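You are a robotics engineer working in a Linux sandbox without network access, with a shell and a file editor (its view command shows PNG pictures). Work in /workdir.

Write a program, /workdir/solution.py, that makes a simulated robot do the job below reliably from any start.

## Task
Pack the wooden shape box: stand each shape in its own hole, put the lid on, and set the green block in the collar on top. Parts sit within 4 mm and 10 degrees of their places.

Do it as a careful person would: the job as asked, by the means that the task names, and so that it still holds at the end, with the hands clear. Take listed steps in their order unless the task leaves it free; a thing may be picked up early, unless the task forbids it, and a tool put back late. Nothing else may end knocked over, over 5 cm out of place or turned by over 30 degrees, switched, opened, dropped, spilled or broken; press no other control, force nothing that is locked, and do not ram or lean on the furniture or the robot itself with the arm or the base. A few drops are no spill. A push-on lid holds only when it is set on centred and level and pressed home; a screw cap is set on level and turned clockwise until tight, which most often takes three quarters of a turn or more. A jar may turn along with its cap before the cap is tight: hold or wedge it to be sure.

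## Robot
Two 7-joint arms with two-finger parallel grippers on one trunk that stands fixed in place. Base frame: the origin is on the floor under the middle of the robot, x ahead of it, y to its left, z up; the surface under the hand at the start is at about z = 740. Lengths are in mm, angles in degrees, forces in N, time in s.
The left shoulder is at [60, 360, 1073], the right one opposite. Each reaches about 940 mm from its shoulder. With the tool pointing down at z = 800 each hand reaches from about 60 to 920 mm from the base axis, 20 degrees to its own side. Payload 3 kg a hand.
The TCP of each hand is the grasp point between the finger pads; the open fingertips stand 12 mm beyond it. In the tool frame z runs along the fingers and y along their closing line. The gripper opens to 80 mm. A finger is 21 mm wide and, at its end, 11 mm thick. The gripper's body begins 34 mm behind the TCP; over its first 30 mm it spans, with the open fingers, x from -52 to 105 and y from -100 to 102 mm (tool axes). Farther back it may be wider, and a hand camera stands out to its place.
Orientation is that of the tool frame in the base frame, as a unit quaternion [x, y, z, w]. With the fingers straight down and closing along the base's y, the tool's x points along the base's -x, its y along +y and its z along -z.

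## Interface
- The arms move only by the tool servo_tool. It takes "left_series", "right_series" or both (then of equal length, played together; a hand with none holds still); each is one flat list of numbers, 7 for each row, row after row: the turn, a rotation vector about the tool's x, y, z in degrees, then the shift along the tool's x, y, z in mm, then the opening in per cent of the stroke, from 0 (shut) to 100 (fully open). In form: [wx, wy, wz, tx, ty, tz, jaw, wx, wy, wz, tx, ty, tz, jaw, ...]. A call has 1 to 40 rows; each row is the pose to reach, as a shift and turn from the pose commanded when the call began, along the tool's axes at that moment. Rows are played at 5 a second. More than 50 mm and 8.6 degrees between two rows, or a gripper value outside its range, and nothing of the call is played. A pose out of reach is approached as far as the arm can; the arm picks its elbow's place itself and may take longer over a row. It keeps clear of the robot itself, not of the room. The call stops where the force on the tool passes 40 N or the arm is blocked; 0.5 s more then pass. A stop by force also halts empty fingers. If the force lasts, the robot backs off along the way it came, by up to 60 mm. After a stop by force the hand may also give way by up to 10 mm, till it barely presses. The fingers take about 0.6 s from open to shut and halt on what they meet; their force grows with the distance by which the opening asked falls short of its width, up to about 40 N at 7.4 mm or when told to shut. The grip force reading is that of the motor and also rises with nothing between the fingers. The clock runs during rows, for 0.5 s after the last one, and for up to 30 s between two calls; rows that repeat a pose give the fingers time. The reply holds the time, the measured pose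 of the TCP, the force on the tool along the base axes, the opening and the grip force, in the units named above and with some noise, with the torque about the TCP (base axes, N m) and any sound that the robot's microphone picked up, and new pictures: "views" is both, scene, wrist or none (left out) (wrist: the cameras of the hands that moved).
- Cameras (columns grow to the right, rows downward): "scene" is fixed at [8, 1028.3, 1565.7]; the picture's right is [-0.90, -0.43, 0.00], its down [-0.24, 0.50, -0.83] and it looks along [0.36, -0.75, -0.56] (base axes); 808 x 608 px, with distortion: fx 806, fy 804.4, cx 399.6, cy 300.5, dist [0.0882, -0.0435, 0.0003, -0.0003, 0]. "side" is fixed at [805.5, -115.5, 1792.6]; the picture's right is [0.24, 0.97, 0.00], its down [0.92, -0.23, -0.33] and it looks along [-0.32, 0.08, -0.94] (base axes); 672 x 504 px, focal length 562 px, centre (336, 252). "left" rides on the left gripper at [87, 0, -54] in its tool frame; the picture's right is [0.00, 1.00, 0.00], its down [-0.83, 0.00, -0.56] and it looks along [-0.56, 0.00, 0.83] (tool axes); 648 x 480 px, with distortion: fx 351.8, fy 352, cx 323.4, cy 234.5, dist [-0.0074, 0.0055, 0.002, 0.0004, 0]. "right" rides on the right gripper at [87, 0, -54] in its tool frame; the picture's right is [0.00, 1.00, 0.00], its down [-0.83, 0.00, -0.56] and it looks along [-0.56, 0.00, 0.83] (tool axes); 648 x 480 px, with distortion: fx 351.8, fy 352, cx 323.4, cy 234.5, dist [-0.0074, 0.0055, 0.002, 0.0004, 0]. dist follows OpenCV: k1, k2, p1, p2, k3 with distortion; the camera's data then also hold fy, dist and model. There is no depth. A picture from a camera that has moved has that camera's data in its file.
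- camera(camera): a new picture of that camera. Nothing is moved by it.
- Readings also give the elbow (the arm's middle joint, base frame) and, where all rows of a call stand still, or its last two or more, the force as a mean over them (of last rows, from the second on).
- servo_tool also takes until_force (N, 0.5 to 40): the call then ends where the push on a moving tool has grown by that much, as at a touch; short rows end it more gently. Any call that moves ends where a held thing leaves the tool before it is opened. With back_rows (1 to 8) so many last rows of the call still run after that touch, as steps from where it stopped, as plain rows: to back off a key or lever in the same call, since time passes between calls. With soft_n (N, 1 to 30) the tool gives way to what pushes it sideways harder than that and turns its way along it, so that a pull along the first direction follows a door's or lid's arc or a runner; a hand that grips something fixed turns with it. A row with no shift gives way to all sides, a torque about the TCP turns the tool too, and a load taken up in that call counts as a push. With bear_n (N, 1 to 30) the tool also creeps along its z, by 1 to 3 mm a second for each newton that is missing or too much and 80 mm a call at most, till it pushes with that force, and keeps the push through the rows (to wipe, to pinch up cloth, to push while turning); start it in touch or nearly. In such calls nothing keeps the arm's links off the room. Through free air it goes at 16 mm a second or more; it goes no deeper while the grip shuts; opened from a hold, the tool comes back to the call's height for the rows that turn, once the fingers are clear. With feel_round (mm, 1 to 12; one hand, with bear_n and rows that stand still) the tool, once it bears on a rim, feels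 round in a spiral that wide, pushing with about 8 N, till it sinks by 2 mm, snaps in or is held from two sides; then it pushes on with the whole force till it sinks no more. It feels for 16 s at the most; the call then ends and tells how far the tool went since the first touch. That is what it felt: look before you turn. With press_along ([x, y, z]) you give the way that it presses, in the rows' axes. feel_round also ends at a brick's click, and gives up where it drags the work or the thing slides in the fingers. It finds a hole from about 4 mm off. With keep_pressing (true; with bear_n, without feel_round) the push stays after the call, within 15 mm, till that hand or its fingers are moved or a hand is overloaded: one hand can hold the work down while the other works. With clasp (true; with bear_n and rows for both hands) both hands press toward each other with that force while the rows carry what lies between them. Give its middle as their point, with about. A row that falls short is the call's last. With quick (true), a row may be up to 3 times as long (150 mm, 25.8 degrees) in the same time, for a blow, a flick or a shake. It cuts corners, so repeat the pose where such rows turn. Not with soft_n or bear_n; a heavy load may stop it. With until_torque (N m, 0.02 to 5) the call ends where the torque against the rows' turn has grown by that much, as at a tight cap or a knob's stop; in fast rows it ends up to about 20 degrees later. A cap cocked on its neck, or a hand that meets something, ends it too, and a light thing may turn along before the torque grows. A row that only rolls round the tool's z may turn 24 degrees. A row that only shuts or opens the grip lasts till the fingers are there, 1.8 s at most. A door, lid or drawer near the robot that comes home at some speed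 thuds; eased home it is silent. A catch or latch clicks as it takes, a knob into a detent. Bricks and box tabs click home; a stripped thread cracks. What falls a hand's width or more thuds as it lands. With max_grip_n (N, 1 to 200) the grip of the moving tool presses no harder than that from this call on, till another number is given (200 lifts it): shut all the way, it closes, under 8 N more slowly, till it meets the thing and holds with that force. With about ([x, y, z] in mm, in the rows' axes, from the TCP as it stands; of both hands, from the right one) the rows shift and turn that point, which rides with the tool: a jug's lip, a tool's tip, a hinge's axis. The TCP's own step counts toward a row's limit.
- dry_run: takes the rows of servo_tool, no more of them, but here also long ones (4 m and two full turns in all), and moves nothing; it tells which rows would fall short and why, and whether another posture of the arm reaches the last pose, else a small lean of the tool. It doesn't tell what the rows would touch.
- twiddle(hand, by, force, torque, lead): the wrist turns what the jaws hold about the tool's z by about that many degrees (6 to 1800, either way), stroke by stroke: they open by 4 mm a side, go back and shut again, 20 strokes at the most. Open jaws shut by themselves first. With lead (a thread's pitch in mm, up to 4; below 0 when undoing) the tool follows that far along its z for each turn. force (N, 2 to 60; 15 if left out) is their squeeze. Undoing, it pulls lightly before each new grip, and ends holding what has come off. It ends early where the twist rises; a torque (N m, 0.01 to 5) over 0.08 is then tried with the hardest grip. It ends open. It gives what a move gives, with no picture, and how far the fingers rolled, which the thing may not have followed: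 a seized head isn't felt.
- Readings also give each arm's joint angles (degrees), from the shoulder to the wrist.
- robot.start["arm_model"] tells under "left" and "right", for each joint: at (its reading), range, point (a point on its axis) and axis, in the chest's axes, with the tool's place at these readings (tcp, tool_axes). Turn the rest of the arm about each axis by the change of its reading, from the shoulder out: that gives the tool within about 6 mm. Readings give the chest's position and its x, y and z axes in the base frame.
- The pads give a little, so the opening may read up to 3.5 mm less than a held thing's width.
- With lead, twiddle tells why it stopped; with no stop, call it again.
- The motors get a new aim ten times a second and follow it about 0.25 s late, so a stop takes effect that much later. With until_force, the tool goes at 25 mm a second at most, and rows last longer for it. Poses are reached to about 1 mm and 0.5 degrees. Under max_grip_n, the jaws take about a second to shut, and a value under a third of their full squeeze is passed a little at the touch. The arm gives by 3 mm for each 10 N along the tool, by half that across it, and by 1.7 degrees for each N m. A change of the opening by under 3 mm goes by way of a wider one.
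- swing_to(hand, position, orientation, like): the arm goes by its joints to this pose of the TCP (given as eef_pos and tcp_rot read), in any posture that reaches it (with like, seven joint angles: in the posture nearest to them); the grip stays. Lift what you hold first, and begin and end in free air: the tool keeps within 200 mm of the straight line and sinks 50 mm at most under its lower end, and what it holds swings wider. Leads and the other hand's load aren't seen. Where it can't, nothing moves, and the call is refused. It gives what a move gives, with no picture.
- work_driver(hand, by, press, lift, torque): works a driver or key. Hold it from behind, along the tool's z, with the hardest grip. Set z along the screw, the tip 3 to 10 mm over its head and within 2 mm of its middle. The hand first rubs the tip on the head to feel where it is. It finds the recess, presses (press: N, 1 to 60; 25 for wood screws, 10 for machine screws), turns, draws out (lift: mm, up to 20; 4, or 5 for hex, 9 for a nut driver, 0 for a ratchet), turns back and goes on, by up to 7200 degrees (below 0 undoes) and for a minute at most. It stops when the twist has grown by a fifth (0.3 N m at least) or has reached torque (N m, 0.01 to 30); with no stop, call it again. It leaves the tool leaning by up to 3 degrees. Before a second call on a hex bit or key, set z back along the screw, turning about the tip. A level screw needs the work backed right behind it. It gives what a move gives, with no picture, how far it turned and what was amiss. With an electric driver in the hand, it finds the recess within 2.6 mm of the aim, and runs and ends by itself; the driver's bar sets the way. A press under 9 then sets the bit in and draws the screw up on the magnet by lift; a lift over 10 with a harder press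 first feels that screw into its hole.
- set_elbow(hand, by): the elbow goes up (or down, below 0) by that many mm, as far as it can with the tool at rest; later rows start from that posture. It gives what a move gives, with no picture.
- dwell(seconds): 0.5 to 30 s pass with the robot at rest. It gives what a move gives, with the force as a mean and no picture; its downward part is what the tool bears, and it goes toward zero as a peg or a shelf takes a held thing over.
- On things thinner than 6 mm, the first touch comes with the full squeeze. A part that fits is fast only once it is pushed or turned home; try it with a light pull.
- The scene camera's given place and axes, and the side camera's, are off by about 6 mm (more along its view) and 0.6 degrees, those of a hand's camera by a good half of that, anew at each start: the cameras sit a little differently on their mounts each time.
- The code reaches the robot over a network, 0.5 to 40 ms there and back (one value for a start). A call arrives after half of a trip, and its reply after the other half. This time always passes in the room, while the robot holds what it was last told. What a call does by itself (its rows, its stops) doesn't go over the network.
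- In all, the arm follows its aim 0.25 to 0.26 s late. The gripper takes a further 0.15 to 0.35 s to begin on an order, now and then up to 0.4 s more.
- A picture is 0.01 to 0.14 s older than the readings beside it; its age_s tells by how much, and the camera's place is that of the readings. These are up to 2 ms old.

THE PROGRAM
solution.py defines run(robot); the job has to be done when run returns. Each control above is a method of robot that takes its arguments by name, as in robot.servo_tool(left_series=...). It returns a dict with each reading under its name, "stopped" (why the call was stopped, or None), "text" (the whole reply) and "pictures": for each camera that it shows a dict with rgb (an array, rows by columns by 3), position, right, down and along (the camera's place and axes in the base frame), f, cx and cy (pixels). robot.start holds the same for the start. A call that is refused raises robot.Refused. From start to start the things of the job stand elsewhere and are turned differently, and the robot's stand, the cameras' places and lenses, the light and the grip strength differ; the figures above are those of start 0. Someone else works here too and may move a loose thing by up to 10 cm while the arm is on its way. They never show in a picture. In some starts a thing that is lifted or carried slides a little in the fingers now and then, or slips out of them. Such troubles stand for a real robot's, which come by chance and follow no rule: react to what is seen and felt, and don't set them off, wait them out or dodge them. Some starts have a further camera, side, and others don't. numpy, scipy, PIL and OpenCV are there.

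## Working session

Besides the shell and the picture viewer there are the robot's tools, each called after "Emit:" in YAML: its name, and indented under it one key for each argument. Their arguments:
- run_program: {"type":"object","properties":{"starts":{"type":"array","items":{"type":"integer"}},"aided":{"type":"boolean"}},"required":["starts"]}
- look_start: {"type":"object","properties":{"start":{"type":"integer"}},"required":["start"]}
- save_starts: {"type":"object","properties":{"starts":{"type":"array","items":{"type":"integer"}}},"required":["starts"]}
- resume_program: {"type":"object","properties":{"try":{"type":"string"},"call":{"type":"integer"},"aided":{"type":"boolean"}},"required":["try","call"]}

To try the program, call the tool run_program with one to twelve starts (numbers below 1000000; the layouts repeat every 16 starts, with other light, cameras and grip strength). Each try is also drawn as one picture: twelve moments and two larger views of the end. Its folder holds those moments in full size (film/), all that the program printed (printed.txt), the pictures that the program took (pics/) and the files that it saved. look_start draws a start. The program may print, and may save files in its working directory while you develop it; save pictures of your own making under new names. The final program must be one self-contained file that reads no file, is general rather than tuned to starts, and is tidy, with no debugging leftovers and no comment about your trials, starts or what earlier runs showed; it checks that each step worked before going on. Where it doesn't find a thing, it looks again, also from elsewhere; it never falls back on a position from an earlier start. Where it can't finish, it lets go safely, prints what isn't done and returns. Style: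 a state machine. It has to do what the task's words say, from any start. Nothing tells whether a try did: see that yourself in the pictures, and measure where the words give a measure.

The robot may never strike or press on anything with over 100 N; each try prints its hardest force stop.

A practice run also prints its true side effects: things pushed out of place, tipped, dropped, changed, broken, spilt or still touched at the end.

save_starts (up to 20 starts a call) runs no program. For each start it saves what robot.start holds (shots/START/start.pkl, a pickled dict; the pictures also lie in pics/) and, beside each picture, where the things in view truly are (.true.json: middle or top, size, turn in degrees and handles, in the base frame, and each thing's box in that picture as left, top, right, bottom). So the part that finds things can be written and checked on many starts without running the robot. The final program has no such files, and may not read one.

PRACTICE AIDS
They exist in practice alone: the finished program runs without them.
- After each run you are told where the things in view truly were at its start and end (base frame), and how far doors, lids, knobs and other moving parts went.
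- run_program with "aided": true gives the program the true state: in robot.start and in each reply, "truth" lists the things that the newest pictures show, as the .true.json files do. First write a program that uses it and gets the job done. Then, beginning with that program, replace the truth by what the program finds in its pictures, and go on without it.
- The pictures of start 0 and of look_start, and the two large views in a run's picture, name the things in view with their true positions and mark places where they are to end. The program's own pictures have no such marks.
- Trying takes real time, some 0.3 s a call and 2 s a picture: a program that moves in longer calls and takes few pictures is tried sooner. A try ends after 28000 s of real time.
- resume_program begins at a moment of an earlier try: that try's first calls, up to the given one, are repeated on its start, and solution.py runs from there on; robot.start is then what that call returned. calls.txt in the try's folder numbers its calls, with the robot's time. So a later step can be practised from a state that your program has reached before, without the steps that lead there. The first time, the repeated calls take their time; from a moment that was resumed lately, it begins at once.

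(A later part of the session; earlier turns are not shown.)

View /workdir/v/m_side0.png

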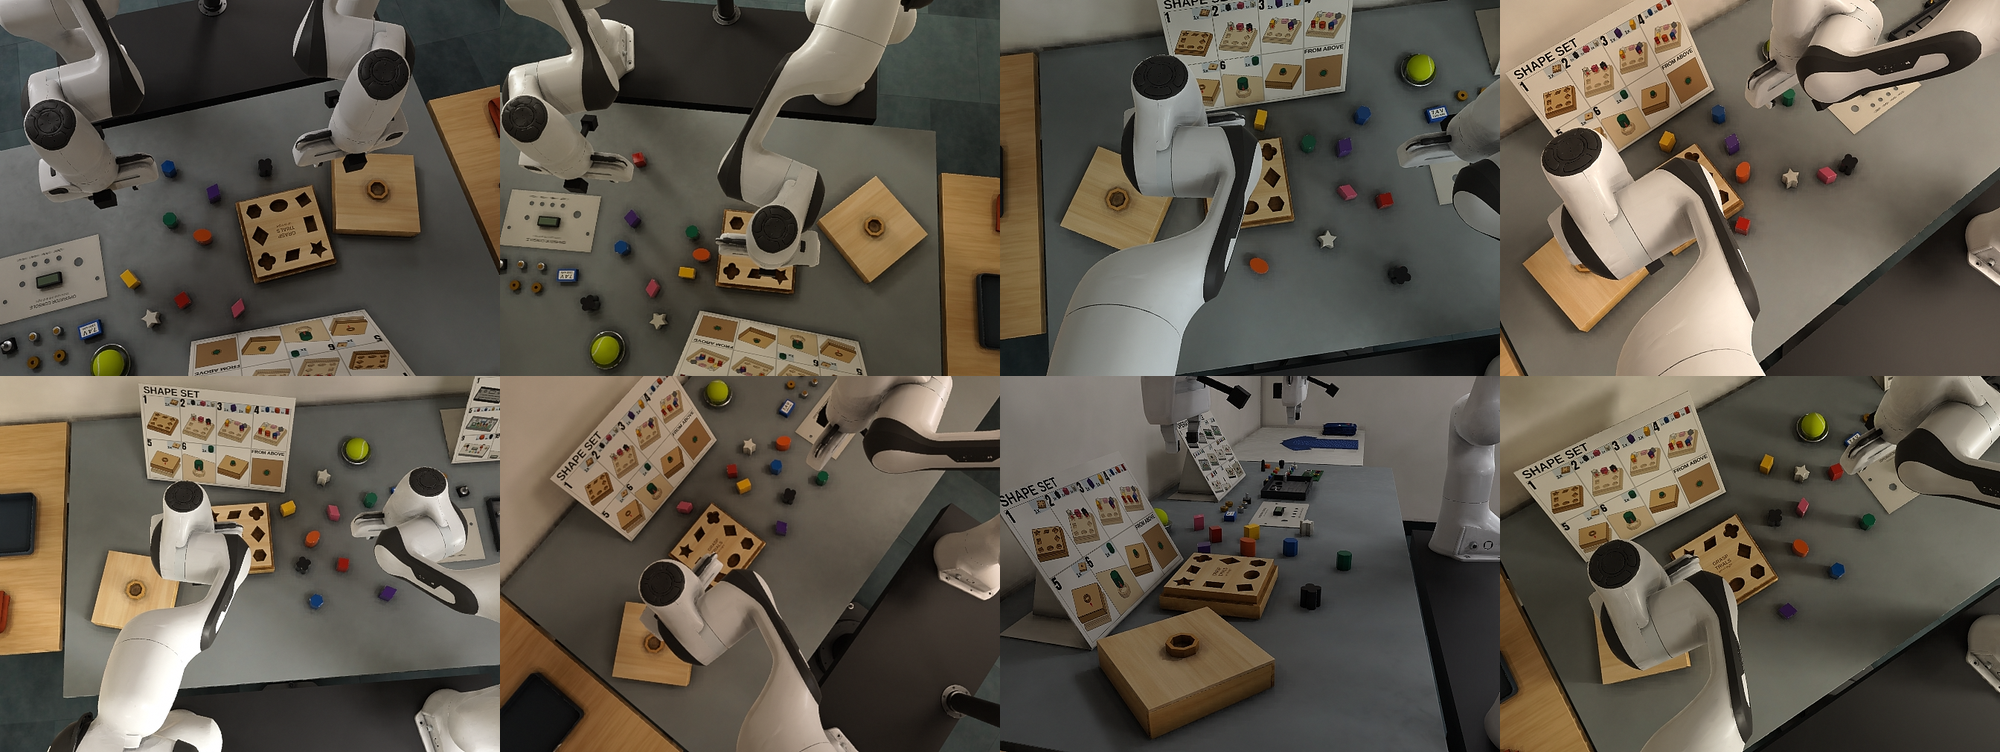

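View /workdir/v/m_side1.png

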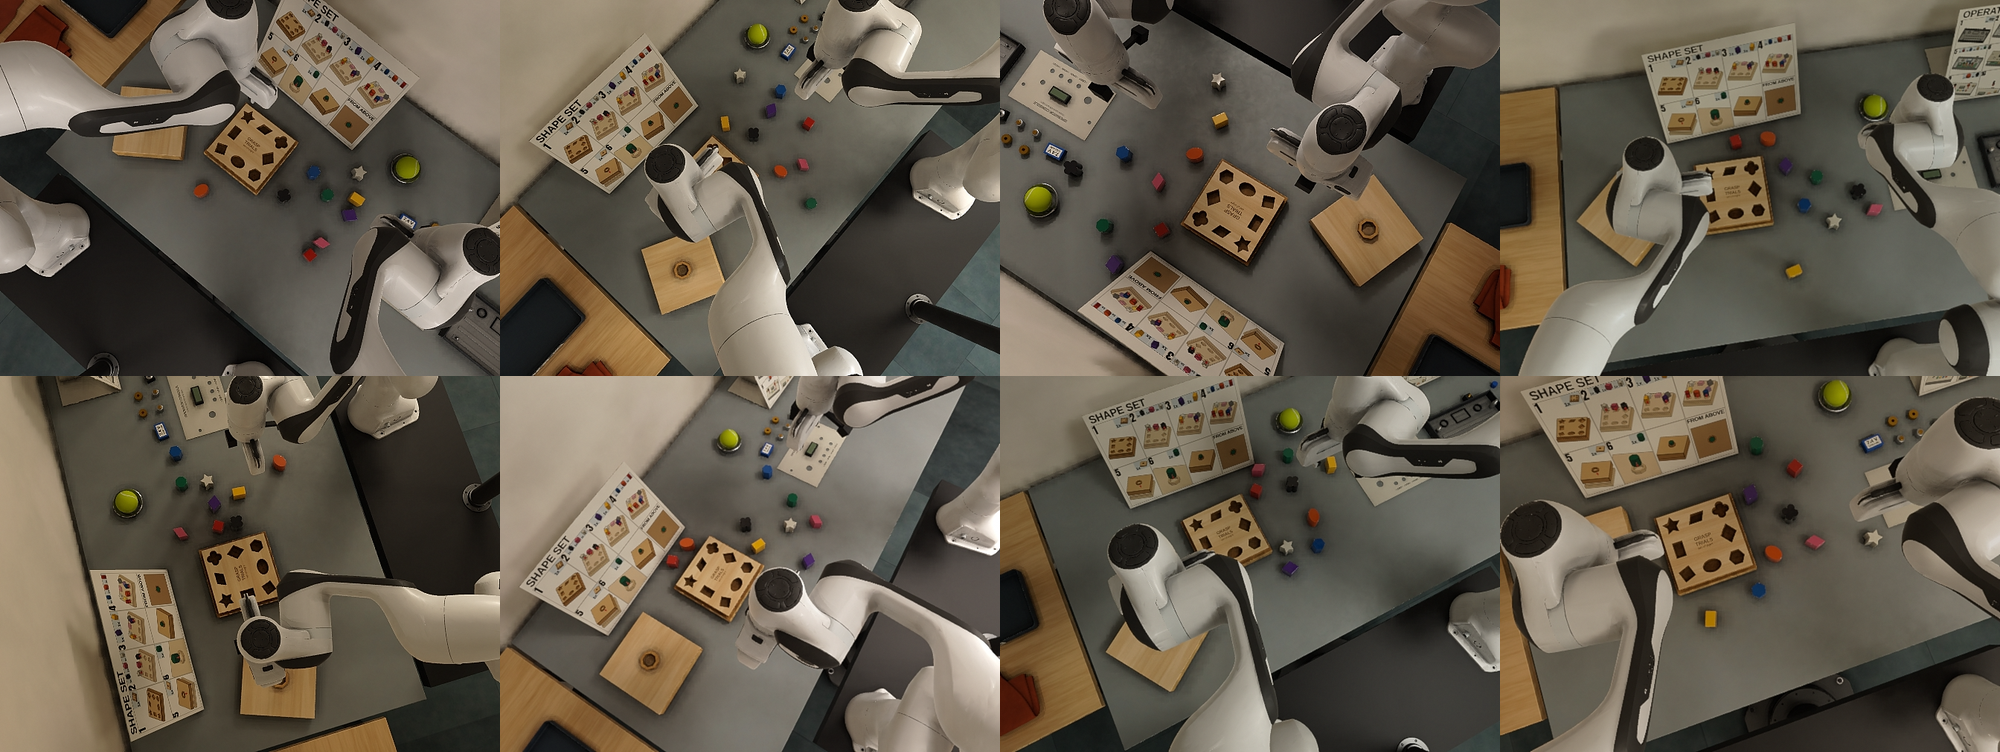

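View /workdir/v/m_left0.png

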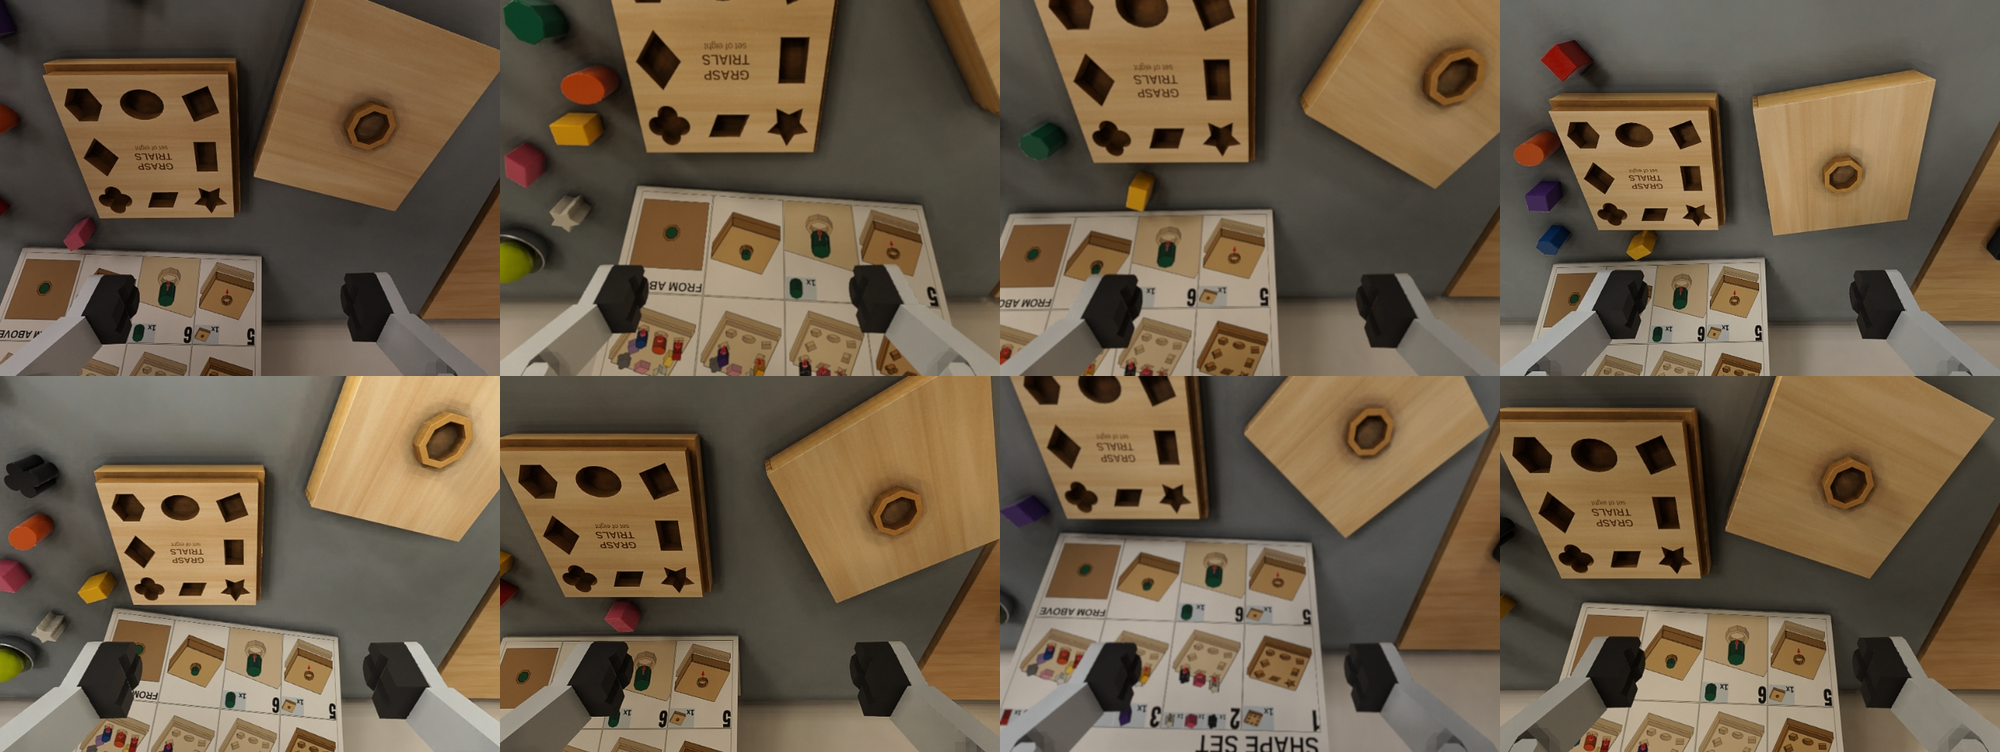

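View /workdir/v/m_scene0.png

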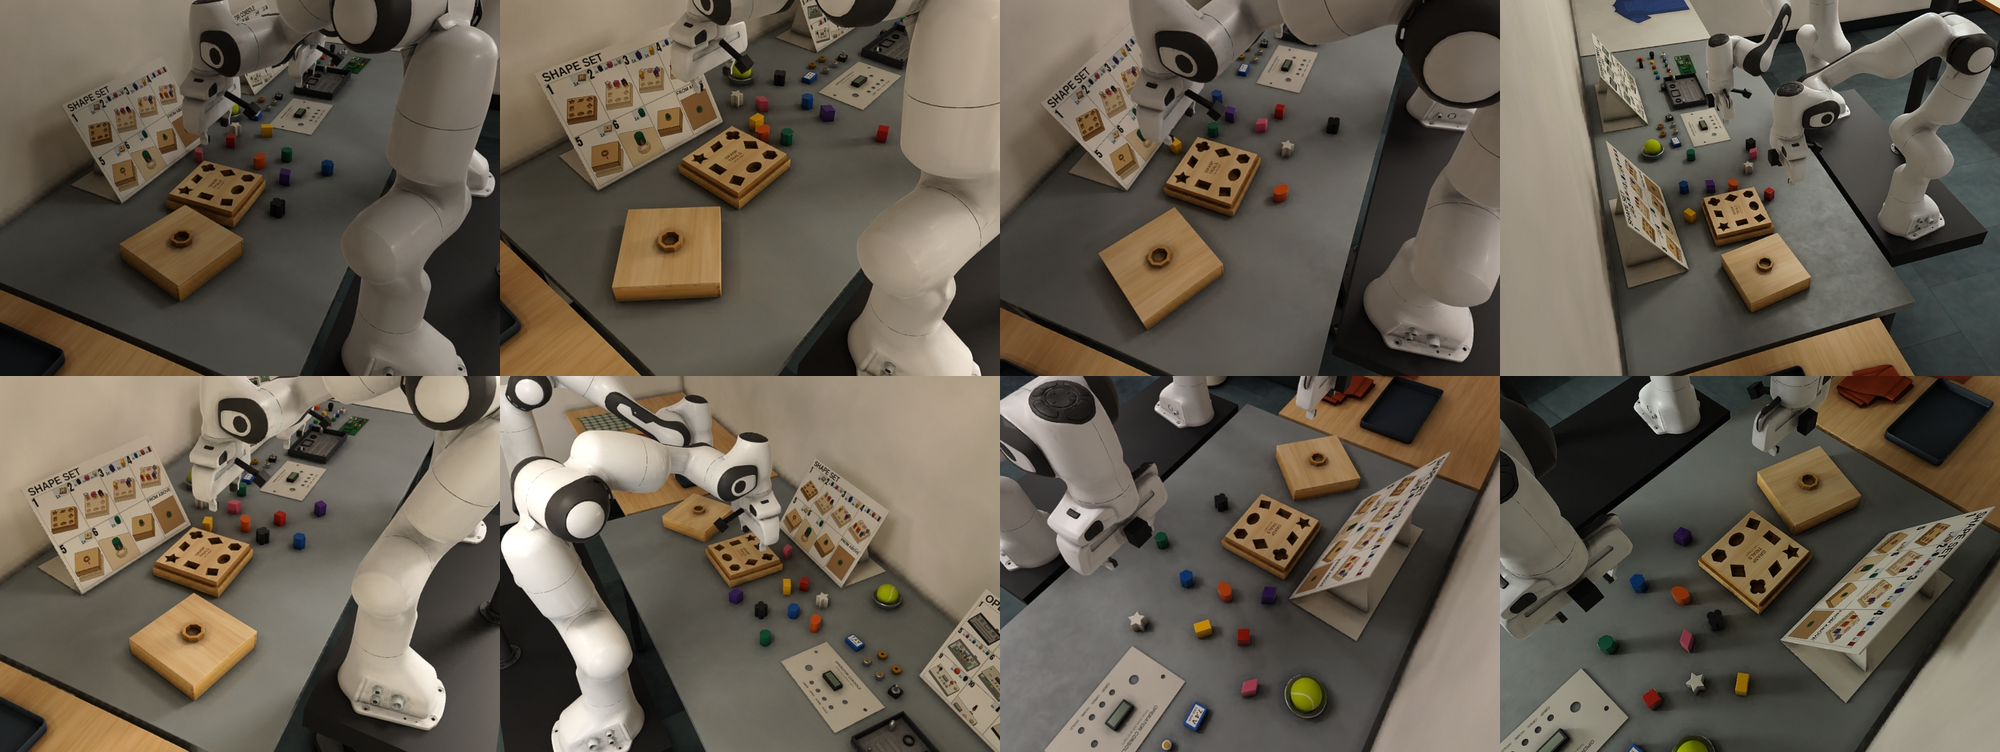

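```bash
cd /workdir; cat > solution.py <<'EOF'
import numpy as np, pickle, time, os
from scipy.spatial.transform import Rotation as Rot
DOWN=np.diag([-1.,1,-1])
def ori(yaw,pitch=0,roll=0):
    return Rot.from_euler('z',yaw,degrees=True).as_matrix()@DOWN@Rot.from_euler('yx',[pitch,roll],degrees=True).as_matrix()
def run(robot):
    S={'r':robot.start}; log=[]
    print(os.getcwd(), os.listdir('.'), [k for k in dir(robot) if not k.startswith('_')])
    def pose(h): return np.array(S['r'][h+'_eef_pos']),Rot.from_quat(S['r'][h+'_tcp_rot']).as_matrix()
    def rows(h,p,R,jaw=100,hold=2):
        p0,R0=pose(h); d=R0.T@(np.array(p)-p0); w=np.degrees(Rot.from_matrix(R0.T@R).as_rotvec())
        n=int(max(1,np.ceil(np.linalg.norm(d)/40),np.ceil(np.linalg.norm(w)/8)))
        o=[]
        for i in list(range(1,n+1))+[n]*hold: o+=list(w*i/n)+list(d*i/n)+[jaw]
        return [float(v) for v in o]
    def go(h,p,R,jaw=100,views='wrist'):
        t=time.time()
        r=robot.servo_tool(**{h+'_series':rows(h,p,R,jaw)},views=views); S['r']=r; log.append((h,r))
        p1,R1=pose(h)
        print(len(log)-1,h,np.round(p1-p,2),np.round(np.degrees(Rot.from_matrix(R1.T@R).as_rotvec()),2),r['stopped'],r[h+'_joint angles'],r['clock'],round(time.time()-t,2))
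    def look(h,at,dist,yaw,pitch,jaw=100):
        R=ori(yaw,pitch)
        cam=np.array(at)-dist*(R@np.array([-.563,0,.826]))
        go(h,cam-R@np.array([87,0,-54.]),R,jaw)
    B=[595,25,788]
    print(robot.dry_run(left_series=rows('left',[600,0,900],ori(30))))
    print(robot.dry_run(left_series=rows('left',[800,-200,900],ori(30))))
    go('right',[400,-450,1000],ori(0))
    print(S['r']['text'])
    look('left',B,260,0,0)
    look('left',B,230,0,30)
    look('left',B,230,-45,15)
    look('left',B,230,-90,15)
    look('left',B,260,0,0)
    look('left',B,230,45,15)
    look('left',B,230,90,15)
    look('left',B,260,0,0,50)
    look('left',[545,25,780],230,0,-15,20)
    look('left',[850,60,880],330,0,-20,100)
    look('left',[552,275,800],260,0,0)
    look('left',[552,275,800],260,0,30)
    look('left',[552,275,800],260,60,0)
    look('left',[552,275,780],300,30,-20)
    go('left',[400,400,1000],ori(0))
    for x,y in [(697,-255),(557,-177),(357,-227),(619,-369),(452,-127),(720,-335),(747,-131),(414,21),(497,-248)]:
        look('right',[x,y,780],170,0,15)
        look('right',[x,y,780],180,50,0)
    pickle.dump(log,open('log.pkl','wb'))
    r=robot.camera(camera='right'); print(r.keys(), r['text'])
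EOF
```

```text
(no output)
```

Emit:
run_program:
  starts: [0]
  aided: true

```text
start 0: the program ran to its end; ended at 80 s after 37 calls; force stops 0; side effects: none; picture: runs/002_start0/film.png
truly, at the start (base frame, mm): square shape middle [697.0, -255.0, 760.0], turned -159.0 degrees; oval shape middle [557.0, -177.0, 760.0], turned 165.0 degrees; hexagon shape middle [357.0, -227.0, 760.0], turned -118.0 degrees; rectangle shape middle [619.0, -369.0, 760.0], turned 118.0 degrees; diamond shape middle [452.0, -127.0, 760.0], turned 143.0 degrees; star shape middle [720.0, -335.0, 760.0], turned 172.0 degrees; parallelogram shape middle [747.0, -131.0, 760.0], turned -62.0 degrees; clover shape middle [414.0, 21.0, 760.0], turned -5.0 degrees; shape box lid middle [552.0, 275.0, 772.0], turned -106.0 degrees; top block middle [497.0, -248.0, 760.0], turned -58.0 degrees; shape box middle [595.0, 25.0, 764.0], turned -90.0 degrees; face plate middle [565.0, -565.0, 748.0], turned -89.0 degrees; battery pack middle [710.0, -480.0, 749.0], turned -84.0 degrees; rumble motor middle [695.0, -555.0, 751.0], turned -90.0 degrees; tennis ball middle [798.0, -440.0, 777.0], turned 78.0 degrees; odds dish middle [798.0, -440.0, 753.0], turned 78.0 degrees
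truly, at the end (base frame, mm): square shape middle [697.0, -255.0, 760.0], turned -159.0 degrees; oval shape middle [557.0, -177.0, 760.0], turned 165.0 degrees; hexagon shape middle [357.0, -227.0, 760.0], turned -118.0 degrees; rectangle shape middle [619.0, -369.0, 760.0], turned 118.0 degrees; diamond shape middle [452.0, -127.0, 760.0], turned 143.0 degrees; star shape middle [720.0, -335.0, 760.0], turned 172.0 degrees; parallelogram shape middle [747.0, -131.0, 760.0], turned -62.0 degrees; clover shape middle [414.0, 21.0, 760.0], turned -5.0 degrees; shape box lid middle [552.0, 275.0, 772.0], turned -106.0 degrees; top block middle [497.0, -248.0, 760.0], turned -58.0 degrees; shape box middle [595.0, 25.0, 764.0], turned -90.0 degrees; battery pack middle [710.0, -480.0, 749.0], turned -84.0 degrees; face plate middle [565.0, -565.0, 748.0], turned -89.0 degrees; tennis ball middle [798.0, -440.0, 777.0], turned 78.0 degrees; odds dish middle [798.0, -440.0, 753.0], turned 78.0 degrees; rumble motor middle [695.0, -555.0, 751.0], turned -90.0 degrees
.95
11 left [ 0.88  1.3  -0.76] [-0.34  0.   -0.23] None [12.2, -8.4, -1.3, 146.5, 0.1, 41.8, 10.6] 26.9 2.98
12 left [-0.56  0.3  -1.31] [ 0.41 -0.27  0.23] None [10.1, 21.1, -2.5, 103.1, 4.3, 86.0, 6.1] 28.6 2.8
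13 left [ 1.59 -0.78  0.24] [-0.55 -0.19 -0.1 ] None [18.0, -1.9, -1.6, 138.9, 0.3, 42.6, 76.1] 31.4 3.19
14 left [0.45 0.82 0.6 ] [ 0.32 -0.13  0.19] None [17.1, -14.7, 7.8, 160.6, -33.9, 26.4, 84.6] 33.3 2.74
15 left [-0.2  0.7  0.9] [0.11 0.23 0.  ] None [22.1, -36.1, -30.2, 160.1, -21.6, 54.0, 10.0] 35.5 2.57
16 right [-0.25  1.    4.27] [-0.07  0.07 -0.36] None [5.7, 41.2, 3.8, 85.7, -0.3, 67.9, 9.3] 38.4 3.26
17 right [-0.08  0.99 -2.18] [0.26 0.25 0.16] None [-2.7, 30.1, 12.0, 108.0, -8.3, 42.8, -36.4] 40.7 2.89
18 right [-0.35 -1.8   0.47] [-0.47 -0.06  0.05] None [10.5, 23.4, 8.2, 117.2, 1.3, 54.1, 17.4] 43.0 2.94
19 right [ 0.22 -0.91 -1.18] [ 0.21  0.1  -0.1 ] None [4.6, 14.0, 14.2, 134.1, -6.0, 32.5, -26.4] 45.4 3.06
20 right [-2.45  1.5  -0.33] [0.11 0.07 0.01] None [7.9, -4.8, 14.3, 158.2, 10.4, 40.7, 13.3] 47.7 3.29
21 right [ 3.02 -0.41  0.52] [-0.05  0.1   0.05] None [14.8, -15.6, 9.8, 171.4, 6.5, 23.9, -31.8] 50.0 3.02
22 right [ 1.25 -1.5   1.57] [ 0.1  -0.06  0.13] None [0.0, 27.9, -1.1, 109.0, 0.4, 58.3, -1.4] 52.6 3.34
23 right [-1.78  0.69 -0.78] [-0.26 -0.25  0.05] None [-8.3, 17.6, 6.3, 127.7, -4.1, 34.7, -49.0] 54.9 3.66
24 right [ 2.95  1.4  -3.13] [-0.08 -0.17 -0.24] None [15.2, 14.1, 12.6, 133.2, 5.2, 46.7, 24.0] 57.4 3.1
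25 right [-0.98  0.09  3.02] [0.21 0.35 0.05] None [13.1, 3.2, 16.7, 148.8, -1.3, 28.0, -19.0] 59.8 2.94
26 right [ 1.45  0.   -1.13] [-0.21  0.05 -0.14] None [2.2, 45.0, -0.2, 79.7, 0.5, 70.3, 1.9] 62.5 3.35
27 right [-1.98 -1.11  0.72] [0.01 0.26 0.16] None [-6.8, 31.5, 8.6, 104.7, -6.2, 44.1, -45.2] 64.8 2.92
28 right [ 0.15 -0.6   1.57] [ 0.01  0.05 -0.11] None [15.2, 60.9, 3.4, 50.9, 1.5, 82.6, 16.9] 67.2 2.98
29 right [-0.78  1.09 -0.78] [ 0.05 -0.1   0.05] None [9.7, 42.2, 10.2, 86.6, -8.8, 52.1, -27.3] 69.5 3.22
30 right [ 1.85 -1.    1.87] [-0.21 -0.17 -0.14] None [29.6, 20.6, 13.8, 122.7, 7.1, 48.8, 37.9] 72.2 2.86
31 right [-1.28  1.09 -1.28] [0.06 0.15 0.16] None [28.3, 12.7, 18.3, 136.5, -7.4, 31.4, 2.2] 74.6 3.1
32 right [-0.05  0.6  -2.93] [-0.1   0.18 -0.13] None [10.4, 13.2, 2.7, 133.8, 3.6, 47.5, 10.4] 77.1 2.64
33 right [-0.58 -1.71  2.92] [ 0.15 -0.06  0.05] None [7.0, 2.8, 6.0, 149.1, -0.3, 28.3, -36.9] 79.4 2.76
dict_keys(['stopped', 'text', 'taken', 'truth', 'pictures']) taken
```

```bash
cd /workdir; ls runs/002_start0 runs/002_start0/pics | head -30; head -c 5000 runs/002_start0/printed.txt; head -c 1500 runs/002_start0/calls.txt
```

```text
runs/002_start0:
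calls.txt
film
film.png
log.pkl
pics
printed.txt
solution.py

runs/002_start0/pics:
000_left.json
000_left.png
000_right.json
000_right.png
000_scene.json
000_scene.png
000_side.json
000_side.png
003_right.json
003_right.png
004_left.json
004_left.png
005_left.json
005_left.png
007_left.json
007_left.png
008_left.json
008_left.png
009_left.json
009_left.png
/workdir/runs/002_start0 ['.link', 'solution.py', 'printed.txt', 'pics'] ['Refused', 'start']
{'stopped': None, 'text': 'every row is in reach', 'every row is in reach': '', 'truth': [{'name': 'square shape', 'centre': [697.0, -255.0, 760.0], 'size': [28.0, 28.0, 40.0], 'yaw': -159.0, 'tilt': 0, 'foot_top_z': [740.0, 780.0]}, {'name': 'oval shape', 'centre': [557.0, -177.0, 760.0], 'size': [31.0, 45.0, 40.0], 'yaw': 165.0, 'tilt': 0, 'foot_top_z': [740.0, 780.0]}, {'name': 'hexagon shape', 'centre': [357.0, -227.0, 760.0], 'size': [38.0, 33.0, 40.0], 'yaw': -118.0, 'tilt': 0, 'foot_top_z': [740.0, 780.0]}, {'name': 'rectangle shape', 'centre': [619.0, -369.0, 760.0], 'size': [24.0, 38.0, 40.0], 'yaw': 118.0, 'tilt': 0, 'foot_top_z': [740.0, 780.0]}, {'name': 'diamond shape', 'centre': [452.0, -127.0, 760.0], 'size': [49.0, 40.0, 40.0], 'yaw': 143.0, 'tilt': 0, 'foot_top_z': [740.0, 780.0]}, {'name': 'star shape', 'centre': [720.0, -335.0, 760.0], 'size': [41.0, 39.0, 40.0], 'yaw': 172.0, 'tilt': 0, 'foot_top_z': [740.0, 780.0]}, {'name': 'parallelogram shape', 'centre': [747.0, -131.0, 760.0], 'size': [42.0, 23.0, 40.0], 'yaw': -62.0, 'tilt': 0, 'foot_top_z': [740.0, 780.0]}, {'name': 'clover shape', 'centre': [414.0, 21.0, 760.0], 'size': [36.0, 36.0, 40.0], 'yaw': -5.0, 'tilt': 0, 'foot_top_z': [740.0, 780.0]}, {'name': 'shape box lid', 'centre': [552.0, 275.0, 772.0], 'size': [206.0, 206.0, 65.0], 'yaw': -106.0, 'tilt':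 0, 'foot_top_z': [740.0, 805.0]}, {'name': 'top block', 'centre': [497.0, -248.0, 760.0], 'size': [33.0, 33.0, 40.0], 'yaw': -58.0, 'tilt': 0, 'foot_top_z': [740.0, 780.0]}, {'name': 'shape box', 'centre': [595.0, 25.0, 764.0], 'size': [206.0, 206.0, 48.0], 'yaw': -90.0, 'tilt': 0, 'foot_top_z': [740.0, 788.0]}, {'name': 'face plate', 'centre': [565.0, -565.0, 748.0], 'size': [260.0, 160.0, 17.0], 'yaw': -89.0, 'tilt': 0, 'foot_top_z': [740.0, 757.0]}, {'name': 'battery pack', 'centre': [710.0, -480.0, 749.0], 'size': [50.0, 32.0, 19.0], 'yaw': -84.0, 'tilt': 0, 'foot_top_z': [740.0, 759.0]}, {'name': 'rumble motor', 'centre': [695.0, -555.0, 751.0], 'size': [20.0, 20.0, 22.0], 'yaw': -90.0, 'tilt': 0, 'foot_top_z': [740.0, 761.0]}, {'name': 'tennis ball', 'centre': [798.0, -440.0, 777.0], 'size': [66.0, 66.0, 66.0], 'yaw': 78.0, 'tilt': 0, 'foot_top_z': [744.0, 810.0]}, {'name': 'odds dish', 'centre': [798.0, -440.0, 753.0], 'size': [90.0, 88.0, 27.0], 'yaw': 78.0, 'tilt': 0, 'foot_top_z': [740.0, 767.0]}], 'pictures': {}}
{'stopped': None, 'text': 'left hand would fall short: row 9, 10, 11, 12, 13, 14 (row 9: the arm is stretched; short by 20.0 mm and 1.0 degrees; no clear posture reaches the last pose from here)', 'left hand would fall short': 'row 9, 10, 11, 12, 13, 14 (row 9: the arm is stretched; short by 20.0 mm and 1.0 degrees; no clear posture reaches the last pose from here)', 'truth': [{'name': 'square shape', 'centre': [697.0, -255.0, 760.0], 'size': [28.0, 28.0, 40.0], 'yaw': -159.0, 'tilt': 0, 'foot_top_z': [740.0, 780.0]}, {'name': 'oval shape', 'centre': [557.0, -177.0, 760.0], 'size': [31.0, 45.0, 40.0], 'yaw': 165.0, 'tilt': 0, 'foot_top_z': [740.0, 780.0]}, {'name': 'hexagon shape', 'centre': [357.0, -227.0, 760.0], 'size': [38.0, 33.0, 40.0], 'yaw':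 -118.0, 'tilt': 0, 'foot_top_z': [740.0, 780.0]}, {'name': 'rectangle shape', 'centre': [619.0, -369.0, 760.0], 'size': [24.0, 38.0, 40.0], 'yaw': 118.0, 'tilt': 0, 'foot_top_z': [740.0, 780.0]}, {'name': 'diamond shape', 'centre': [452.0, -127.0, 760.0], 'size': [49.0, 40.0, 40.0], 'yaw': 143.0, 'tilt': 0, 'foot_top_z': [740.0, 780.0]}, {'name': 'star shape', 'centre': [720.0, -335.0, 760.0], 'size': [41.0, 39.0, 40.0], 'yaw': 172.0, 'tilt': 0, 'foot_top_z': [740.0, 780.0]}, {'name': 'parallelogram shape', 'centre': [747.0, -131.0, 760.0], 'size': [42.0, 23.0, 40.0], 'yaw': -62.0, 'tilt': 0, 'foot_top_z': [740.0, 780.0]}, {'name': 'clover shape', 'centre': [414.0, 21.0, 760.0], 'size': [36.0, 36.0, 40.0], 'yaw': -5.0, 'tilt': 0, 'foot_top_z': [740.0, 780.0]}, {'name': 'shape box lid', 'centre': [552.0, 275.0, 772.0], 'size': [206.0, 206.0, 65.0], 'yaw': -106.0, 'tilt': 0, 'foot_top_z': [740.0, 805.0]}, {'name': 'top block', 'centre': [497.0, -248.0, 760.0], 'size': [33.0, 33.0, 40.0], 'yaw': -58.0, 'tilt': 0, 'foot_top_z': [740.0, 780.0]}, {'name': 'shape box', 'centre': [595.0, 25.0, 764.0], 'size': [206.0, 206.0, 48.0], 'yaw': -90.0, 'tilt': 0, 'foot_top_z': [740.0, 788.0]}, {'name': 'face plate', 'centre': [565.0, -565.0, 748.0], 'size': [260.0, 160.0, 17.0], 'yaw': -89.0, 'tilt': 0, 'foot_top_z': [740.0, 757.0]}, {'name': 'battery pack', 'centre': [710.0, -480.0, 749.0], 'size': [50.0, 32.0, 19.0], 'yaw': -84.0, 'tilt': 0, 'foot_top_z': [740.0, 759.0]}, {'name': 'rumble motor', 'centre': [695.0, -555.0, 751.0], 'size': [20.0, 20.0, 22.0], 'yaw': -90.0, 'tilt': 0, 'foot_top_z': [740.0, 761.0]}, {'name': 'tennis ball', 'centre': [798.0, -440.0, 777.0], 'size': [66.0, 66.0, 66.0], 'yaw': 78.0, 'tilt': 0, 'foot_top_z': [741 0.1 s dry_run
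2 0.1 s dry_run
3 1.8 s servo_tool
4 3.5 s servo_tool
5 5.3 s servo_tool
6 7.4 s servo_tool
7 9.6 s servo_tool
8 12.9 s servo_tool
9 15.0 s servo_tool
10 17.1 s servo_tool
11 20.5 s servo_tool
12 22.0 s servo_tool
13 24.4 s servo_tool
14 26.9 s servo_tool
15 28.6 s servo_tool
16 31.4 s servo_tool
17 33.3 s servo_tool
18 35.5 s servo_tool
19 38.4 s servo_tool
20 40.7 s servo_tool
21 43.0 s servo_tool
22 45.4 s servo_tool
23 47.7 s servo_tool
24 50.0 s servo_tool
25 52.6 s servo_tool
26 54.9 s servo_tool
27 57.4 s servo_tool
28 59.8 s servo_tool
29 62.5 s servo_tool
30 64.8 s servo_tool
31 67.2 s servo_tool
32 69.5 s servo_tool
33 72.2 s servo_tool
34 74.6 s servo_tool
35 77.1 s servo_tool
36 79.4 s servo_tool
37 79.5 s camera
```

```bash
cd /workdir; cut -c1-250 runs/002_start0/printed.txt | sed -n 4,36p; cat > mont.py <<'EOF'
import sys,glob
from PIL import Image, ImageDraw
def mont(files,out,cols=3,scale=1.0):
    ims=[Image.open(f).convert('RGB') if isinstance(f,str) else Image.fromarray(f) for f in files]
    w=int(max(i.width for i in ims)*scale);h=int(max(i.height for i in ims)*scale)
    rows=(len(ims)+cols-1)//cols
    W=Image.new('RGB',(cols*w,rows*h))
    for k,(i,f) in enumerate(zip(ims,files)):
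        i=i.resize((int(i.width*scale),int(i.height*scale)),Image.LANCZOS)
        ImageDraw.Draw(i).text((3,3),f.split('/')[-1] if isinstance(f,str) else str(k),fill=(255,255,0))
        W.paste(i,((k%cols)*w,(k//cols)*h))
    W.save(out)
if __name__=='__main__':
    mont(sys.argv[4:],sys.argv[1],int(sys.argv[2]),float(sys.argv[3]))
EOF
P=runs/002_start0/pics; ls $P/*.png; python3 mont.py v/a.png 3 1 $P/0{04,05,07,09,11,12,13,15,17}_left.png
```

```text
0 right [ 0.  -1.1 -2.4] [0.   0.   0.11] None [-8.4, -29.5, -6.9, 159.4, -4.4, 50.0, -11.6] 1.8 2.38
clock: 1.8
left_eef_pos: [526.5, 136.7, 1026.9]
left_tcp_rot: [0.0, 1.0, 0.0, 0.0]
left_contact_force: [-0.3, -0.9, -0.5]
left_mean force: [-0.08, -0.02, 0.14]
left_torque: [-0.02, -0.04, -0.01]
left_grip_width: 80.2
left_grip_force: 0.2
left_joint angles: [20.3, -2.3, 5.2, 128.2, 0.3, 54.1, 25.4]
left_elbow: [123.1, 327.5, 1392.6]
right_eef_pos: [400.0, -451.1, 997.6]
right_tcp_rot: [-0.001, 1.0, 0.0, 0.0]
right_contact_force: [-0.2, 0.4, 0.0]
right_mean force: [-0.38, -0.58, -0.2]
right_torque: [-0.01, 0.02, 0.04]
right_grip_width: 80.0
right_grip_force: 0.0
right_joint angles: [-8.4, -29.5, -6.9, 159.4, -4.4, 50.0, -11.6]
right_elbow: [-24.9, -358.2, 1387.6]
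right joints allow a turn about the tool's z of: [180.0, -240.0]
chest position: [-0.1, 0.0, 1073.0]
chest axes: [[1.0, -0.0001, 0.0], [0.0001, 1.0, 0.0], [0.0, 0.0, 1.0]]
1 left [ 2.08 -1.5  -0.46] [0. 0. 0.] None [26.0, 14.8, 9.5, 118.5, -3.3, 46.9, 37.5] 3.5 2.2
2 left [-1.29  2.4  -0.51] [ 0.06  0.34 -0.22] None [19.8, 46.3, 10.1, 69.3, 6.4, 91.3, 26.9] 5.3 2.53
3 left [-0.76 -0.84  0.46] [-0.35 -0.53  0.1 ] None [21.1, 31.4, 14.1, 93.7, -10.4, 71.5, -6.0] 7.4 3.14
4 left [-0.1   0.65  1.56] [0.14 0.37 0.18] None [18.6, 28.2, 18.3, 100.5, -23.1, 63.4, -41.8] 9.6 2.81
5 left [ 0.58 -0.4  -1.16] [ 0.11  0.   -0.34] None [24.1, 14.7, 11.4, 118.8, -4.1, 46.8, 37.6] 12.9 3.33
6 left [-1.76 -0.06  0.06] [0.18 0.41 0.19] None [22.1, 25.2, 8.1, 105.2, 13.0, 54.6, 66.8] 15.0 2.69
7 left [ 1.4  -0.05 -0.14] [ 0.32 -0.11  0.04] None [28.1, 21.7, 2.4, 113.2, 19.6, 39.3, 105.7] 17.1 2.91
8 left [-0.72  0.8  -0.56] [-0.11  0.34  0.23] None [25.2, 14.2, 10.3, 119.6, -3.7, 46.1, 37.8] 20.5 2.96
9 left [0.34 2.6  0.75] [-0.1  -0.07  0.13] None [33.0, 9.2, 5.8, 138.6, -27.1, 22.7, 63.0] 22.0 2.47
10 left [-0.81 -5.    0.89] [ 0.11  0.04 -0.02] None [23.6, 17.7, 4.4, 103.1, -15.7, 42.4, 37.6] 24.4 2.95
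runs/002_start0/pics/000_left.png
runs/002_start0/pics/000_right.png
runs/002_start0/pics/000_scene.png
runs/002_start0/pics/000_side.png
runs/002_start0/pics/003_right.png
runs/002_start0/pics/004_left.png
runs/002_start0/pics/005_left.png
runs/002_start0/pics/007_left.png
runs/002_start0/pics/008_left.png
runs/002_start0/pics/009_left.png
runs/002_start0/pics/011_left.png
runs/002_start0/pics/012_left.png
runs/002_start0/pics/013_left.png
runs/002_start0/pics/015_left.png
runs/002_start0/pics/016_left.png
runs/002_start0/pics/017_left.png
runs/002_start0/pics/019_left.png
runs/002_start0/pics/020_left.png
runs/002_start0/pics/021_left.png
runs/002_start0/pics/023_left.png
runs/002_start0/pics/024_right.png
runs/002_start0/pics/026_right.png
runs/002_start0/pics/027_right.png
runs/002_start0/pics/028_right.png
runs/002_start0/pics/030_right.png
runs/002_start0/pics/031_right.png
runs/002_start0/pics/032_right.png
runs/002_start0/pics/034_right.png
runs/002_start0/pics/035_right.png
runs/002_start0/pics/036_right.png
runs/002_start0/pics/038_right.png
runs/002_start0/pics/039_right.png
runs/002_start0/pics/041_right.png
runs/002_start0/pics/042_right.png
runs/002_start0/pics/043_right.png
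runs/002_start0/pics/045_right.png
runs/002_start0/pics/046_right.png
runs/002_start0/pics/047_right.png
runs/002_start0/pics/049_right.png
```

View /workdir/v/a.png

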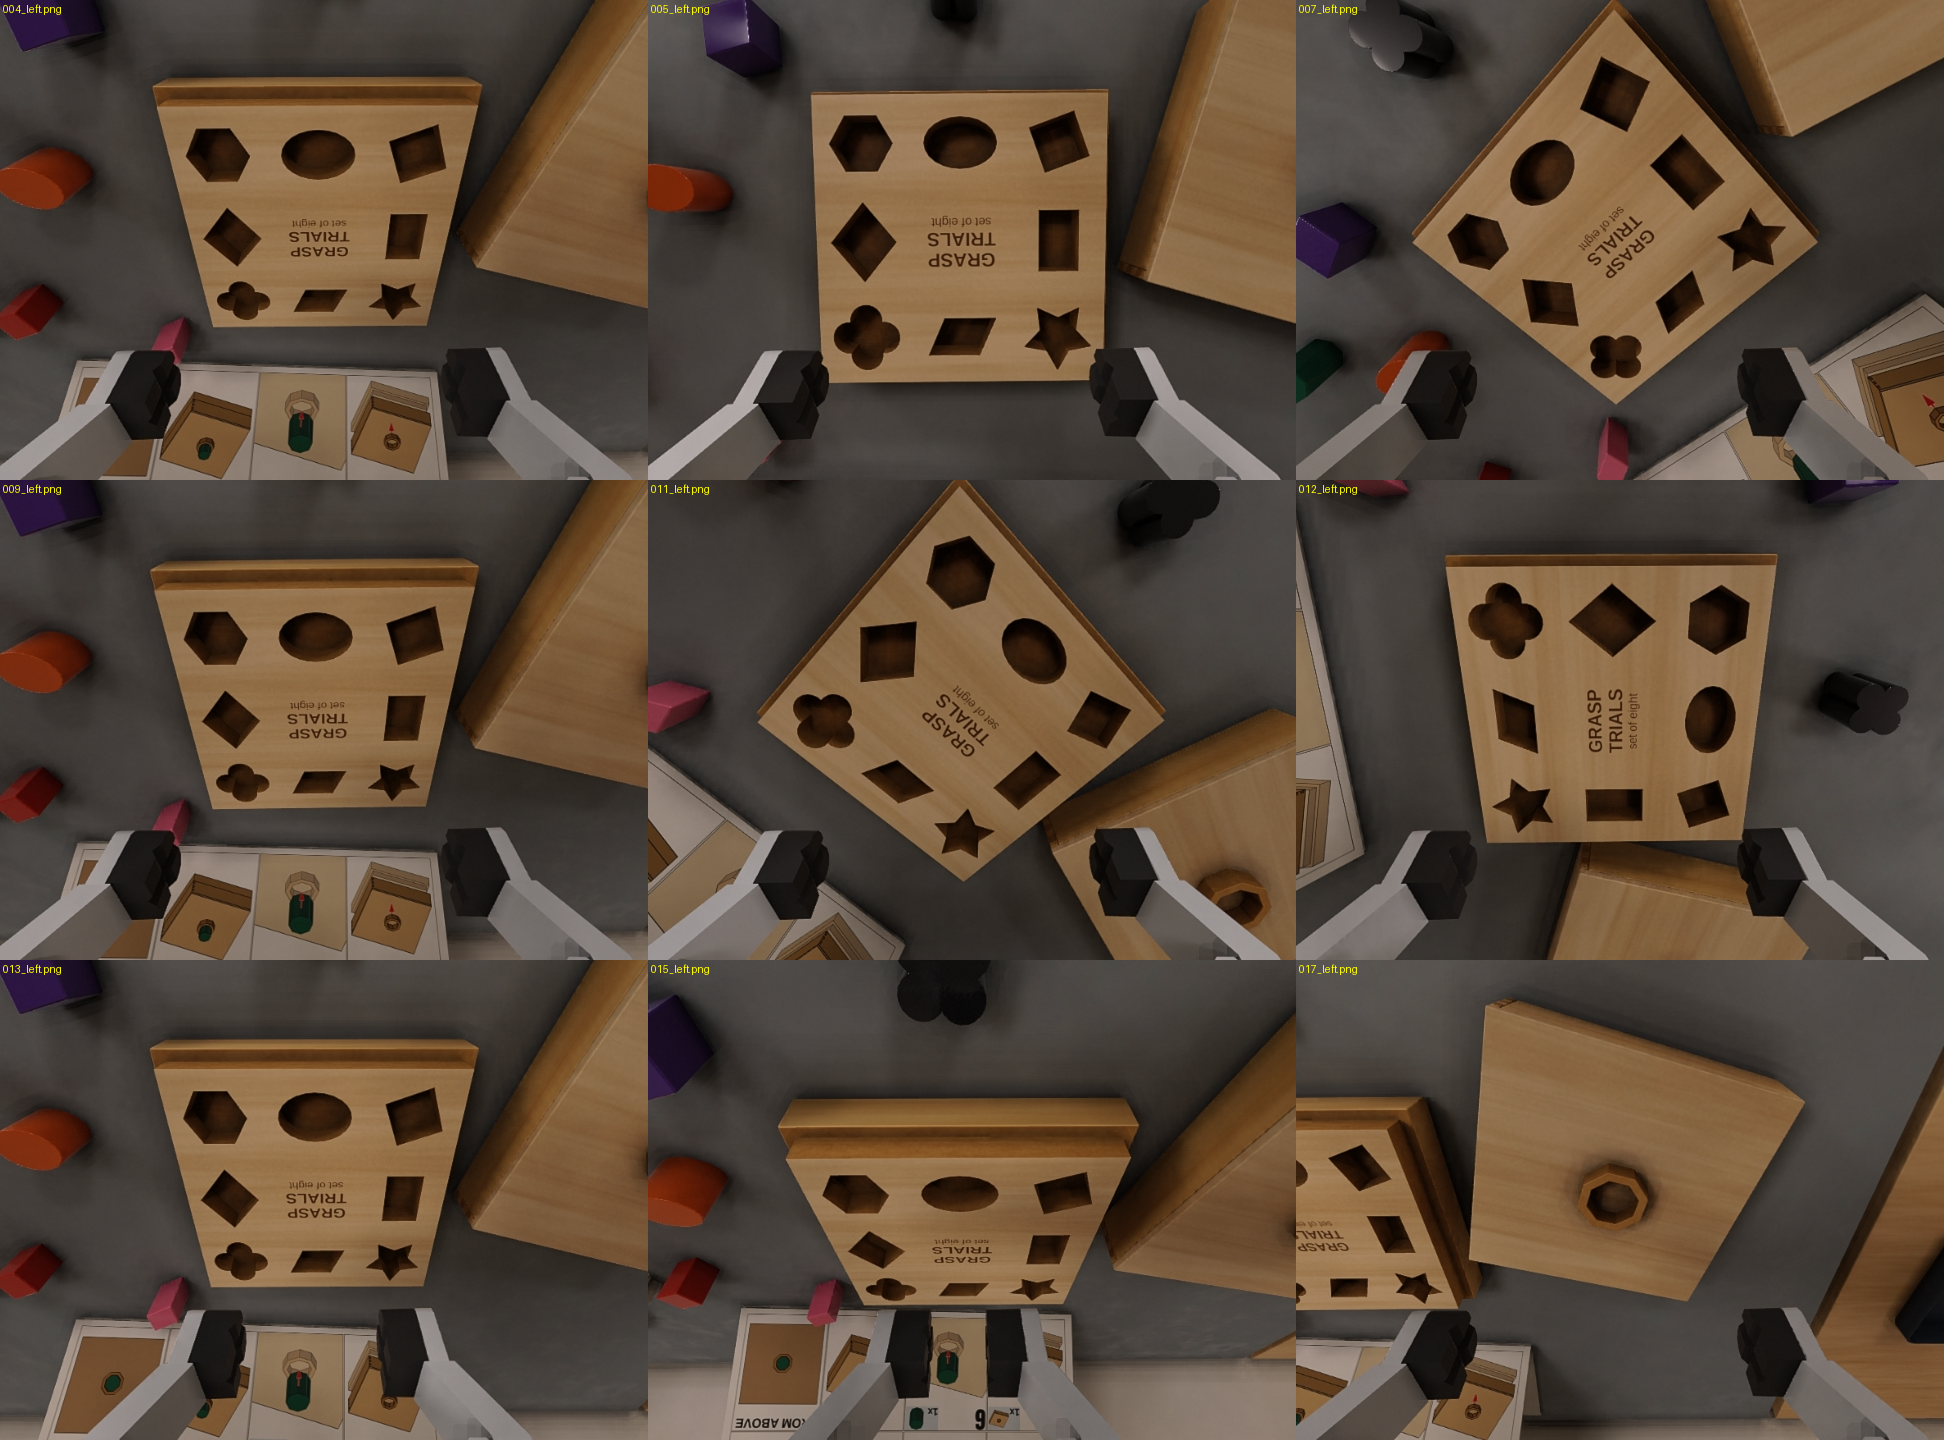

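```bash
cd /workdir; P=runs/002_start0/pics; python3 mont.py v/a.png 2 1.5 $P/0{16,19,20,21}_left.png;  python3 - <<'EOF'
from PIL import Image
import glob
from mont import mont
import numpy as np
fs=sorted(glob.glob('/workdir/runs/002_start0/pics/*_right.png'))[2:]
mont([np.array(Image.open(f).convert('RGB').crop((244,155,404,315))) for f in fs],'v/b.png',6,2)
EOF
```

```text
(no output)
```

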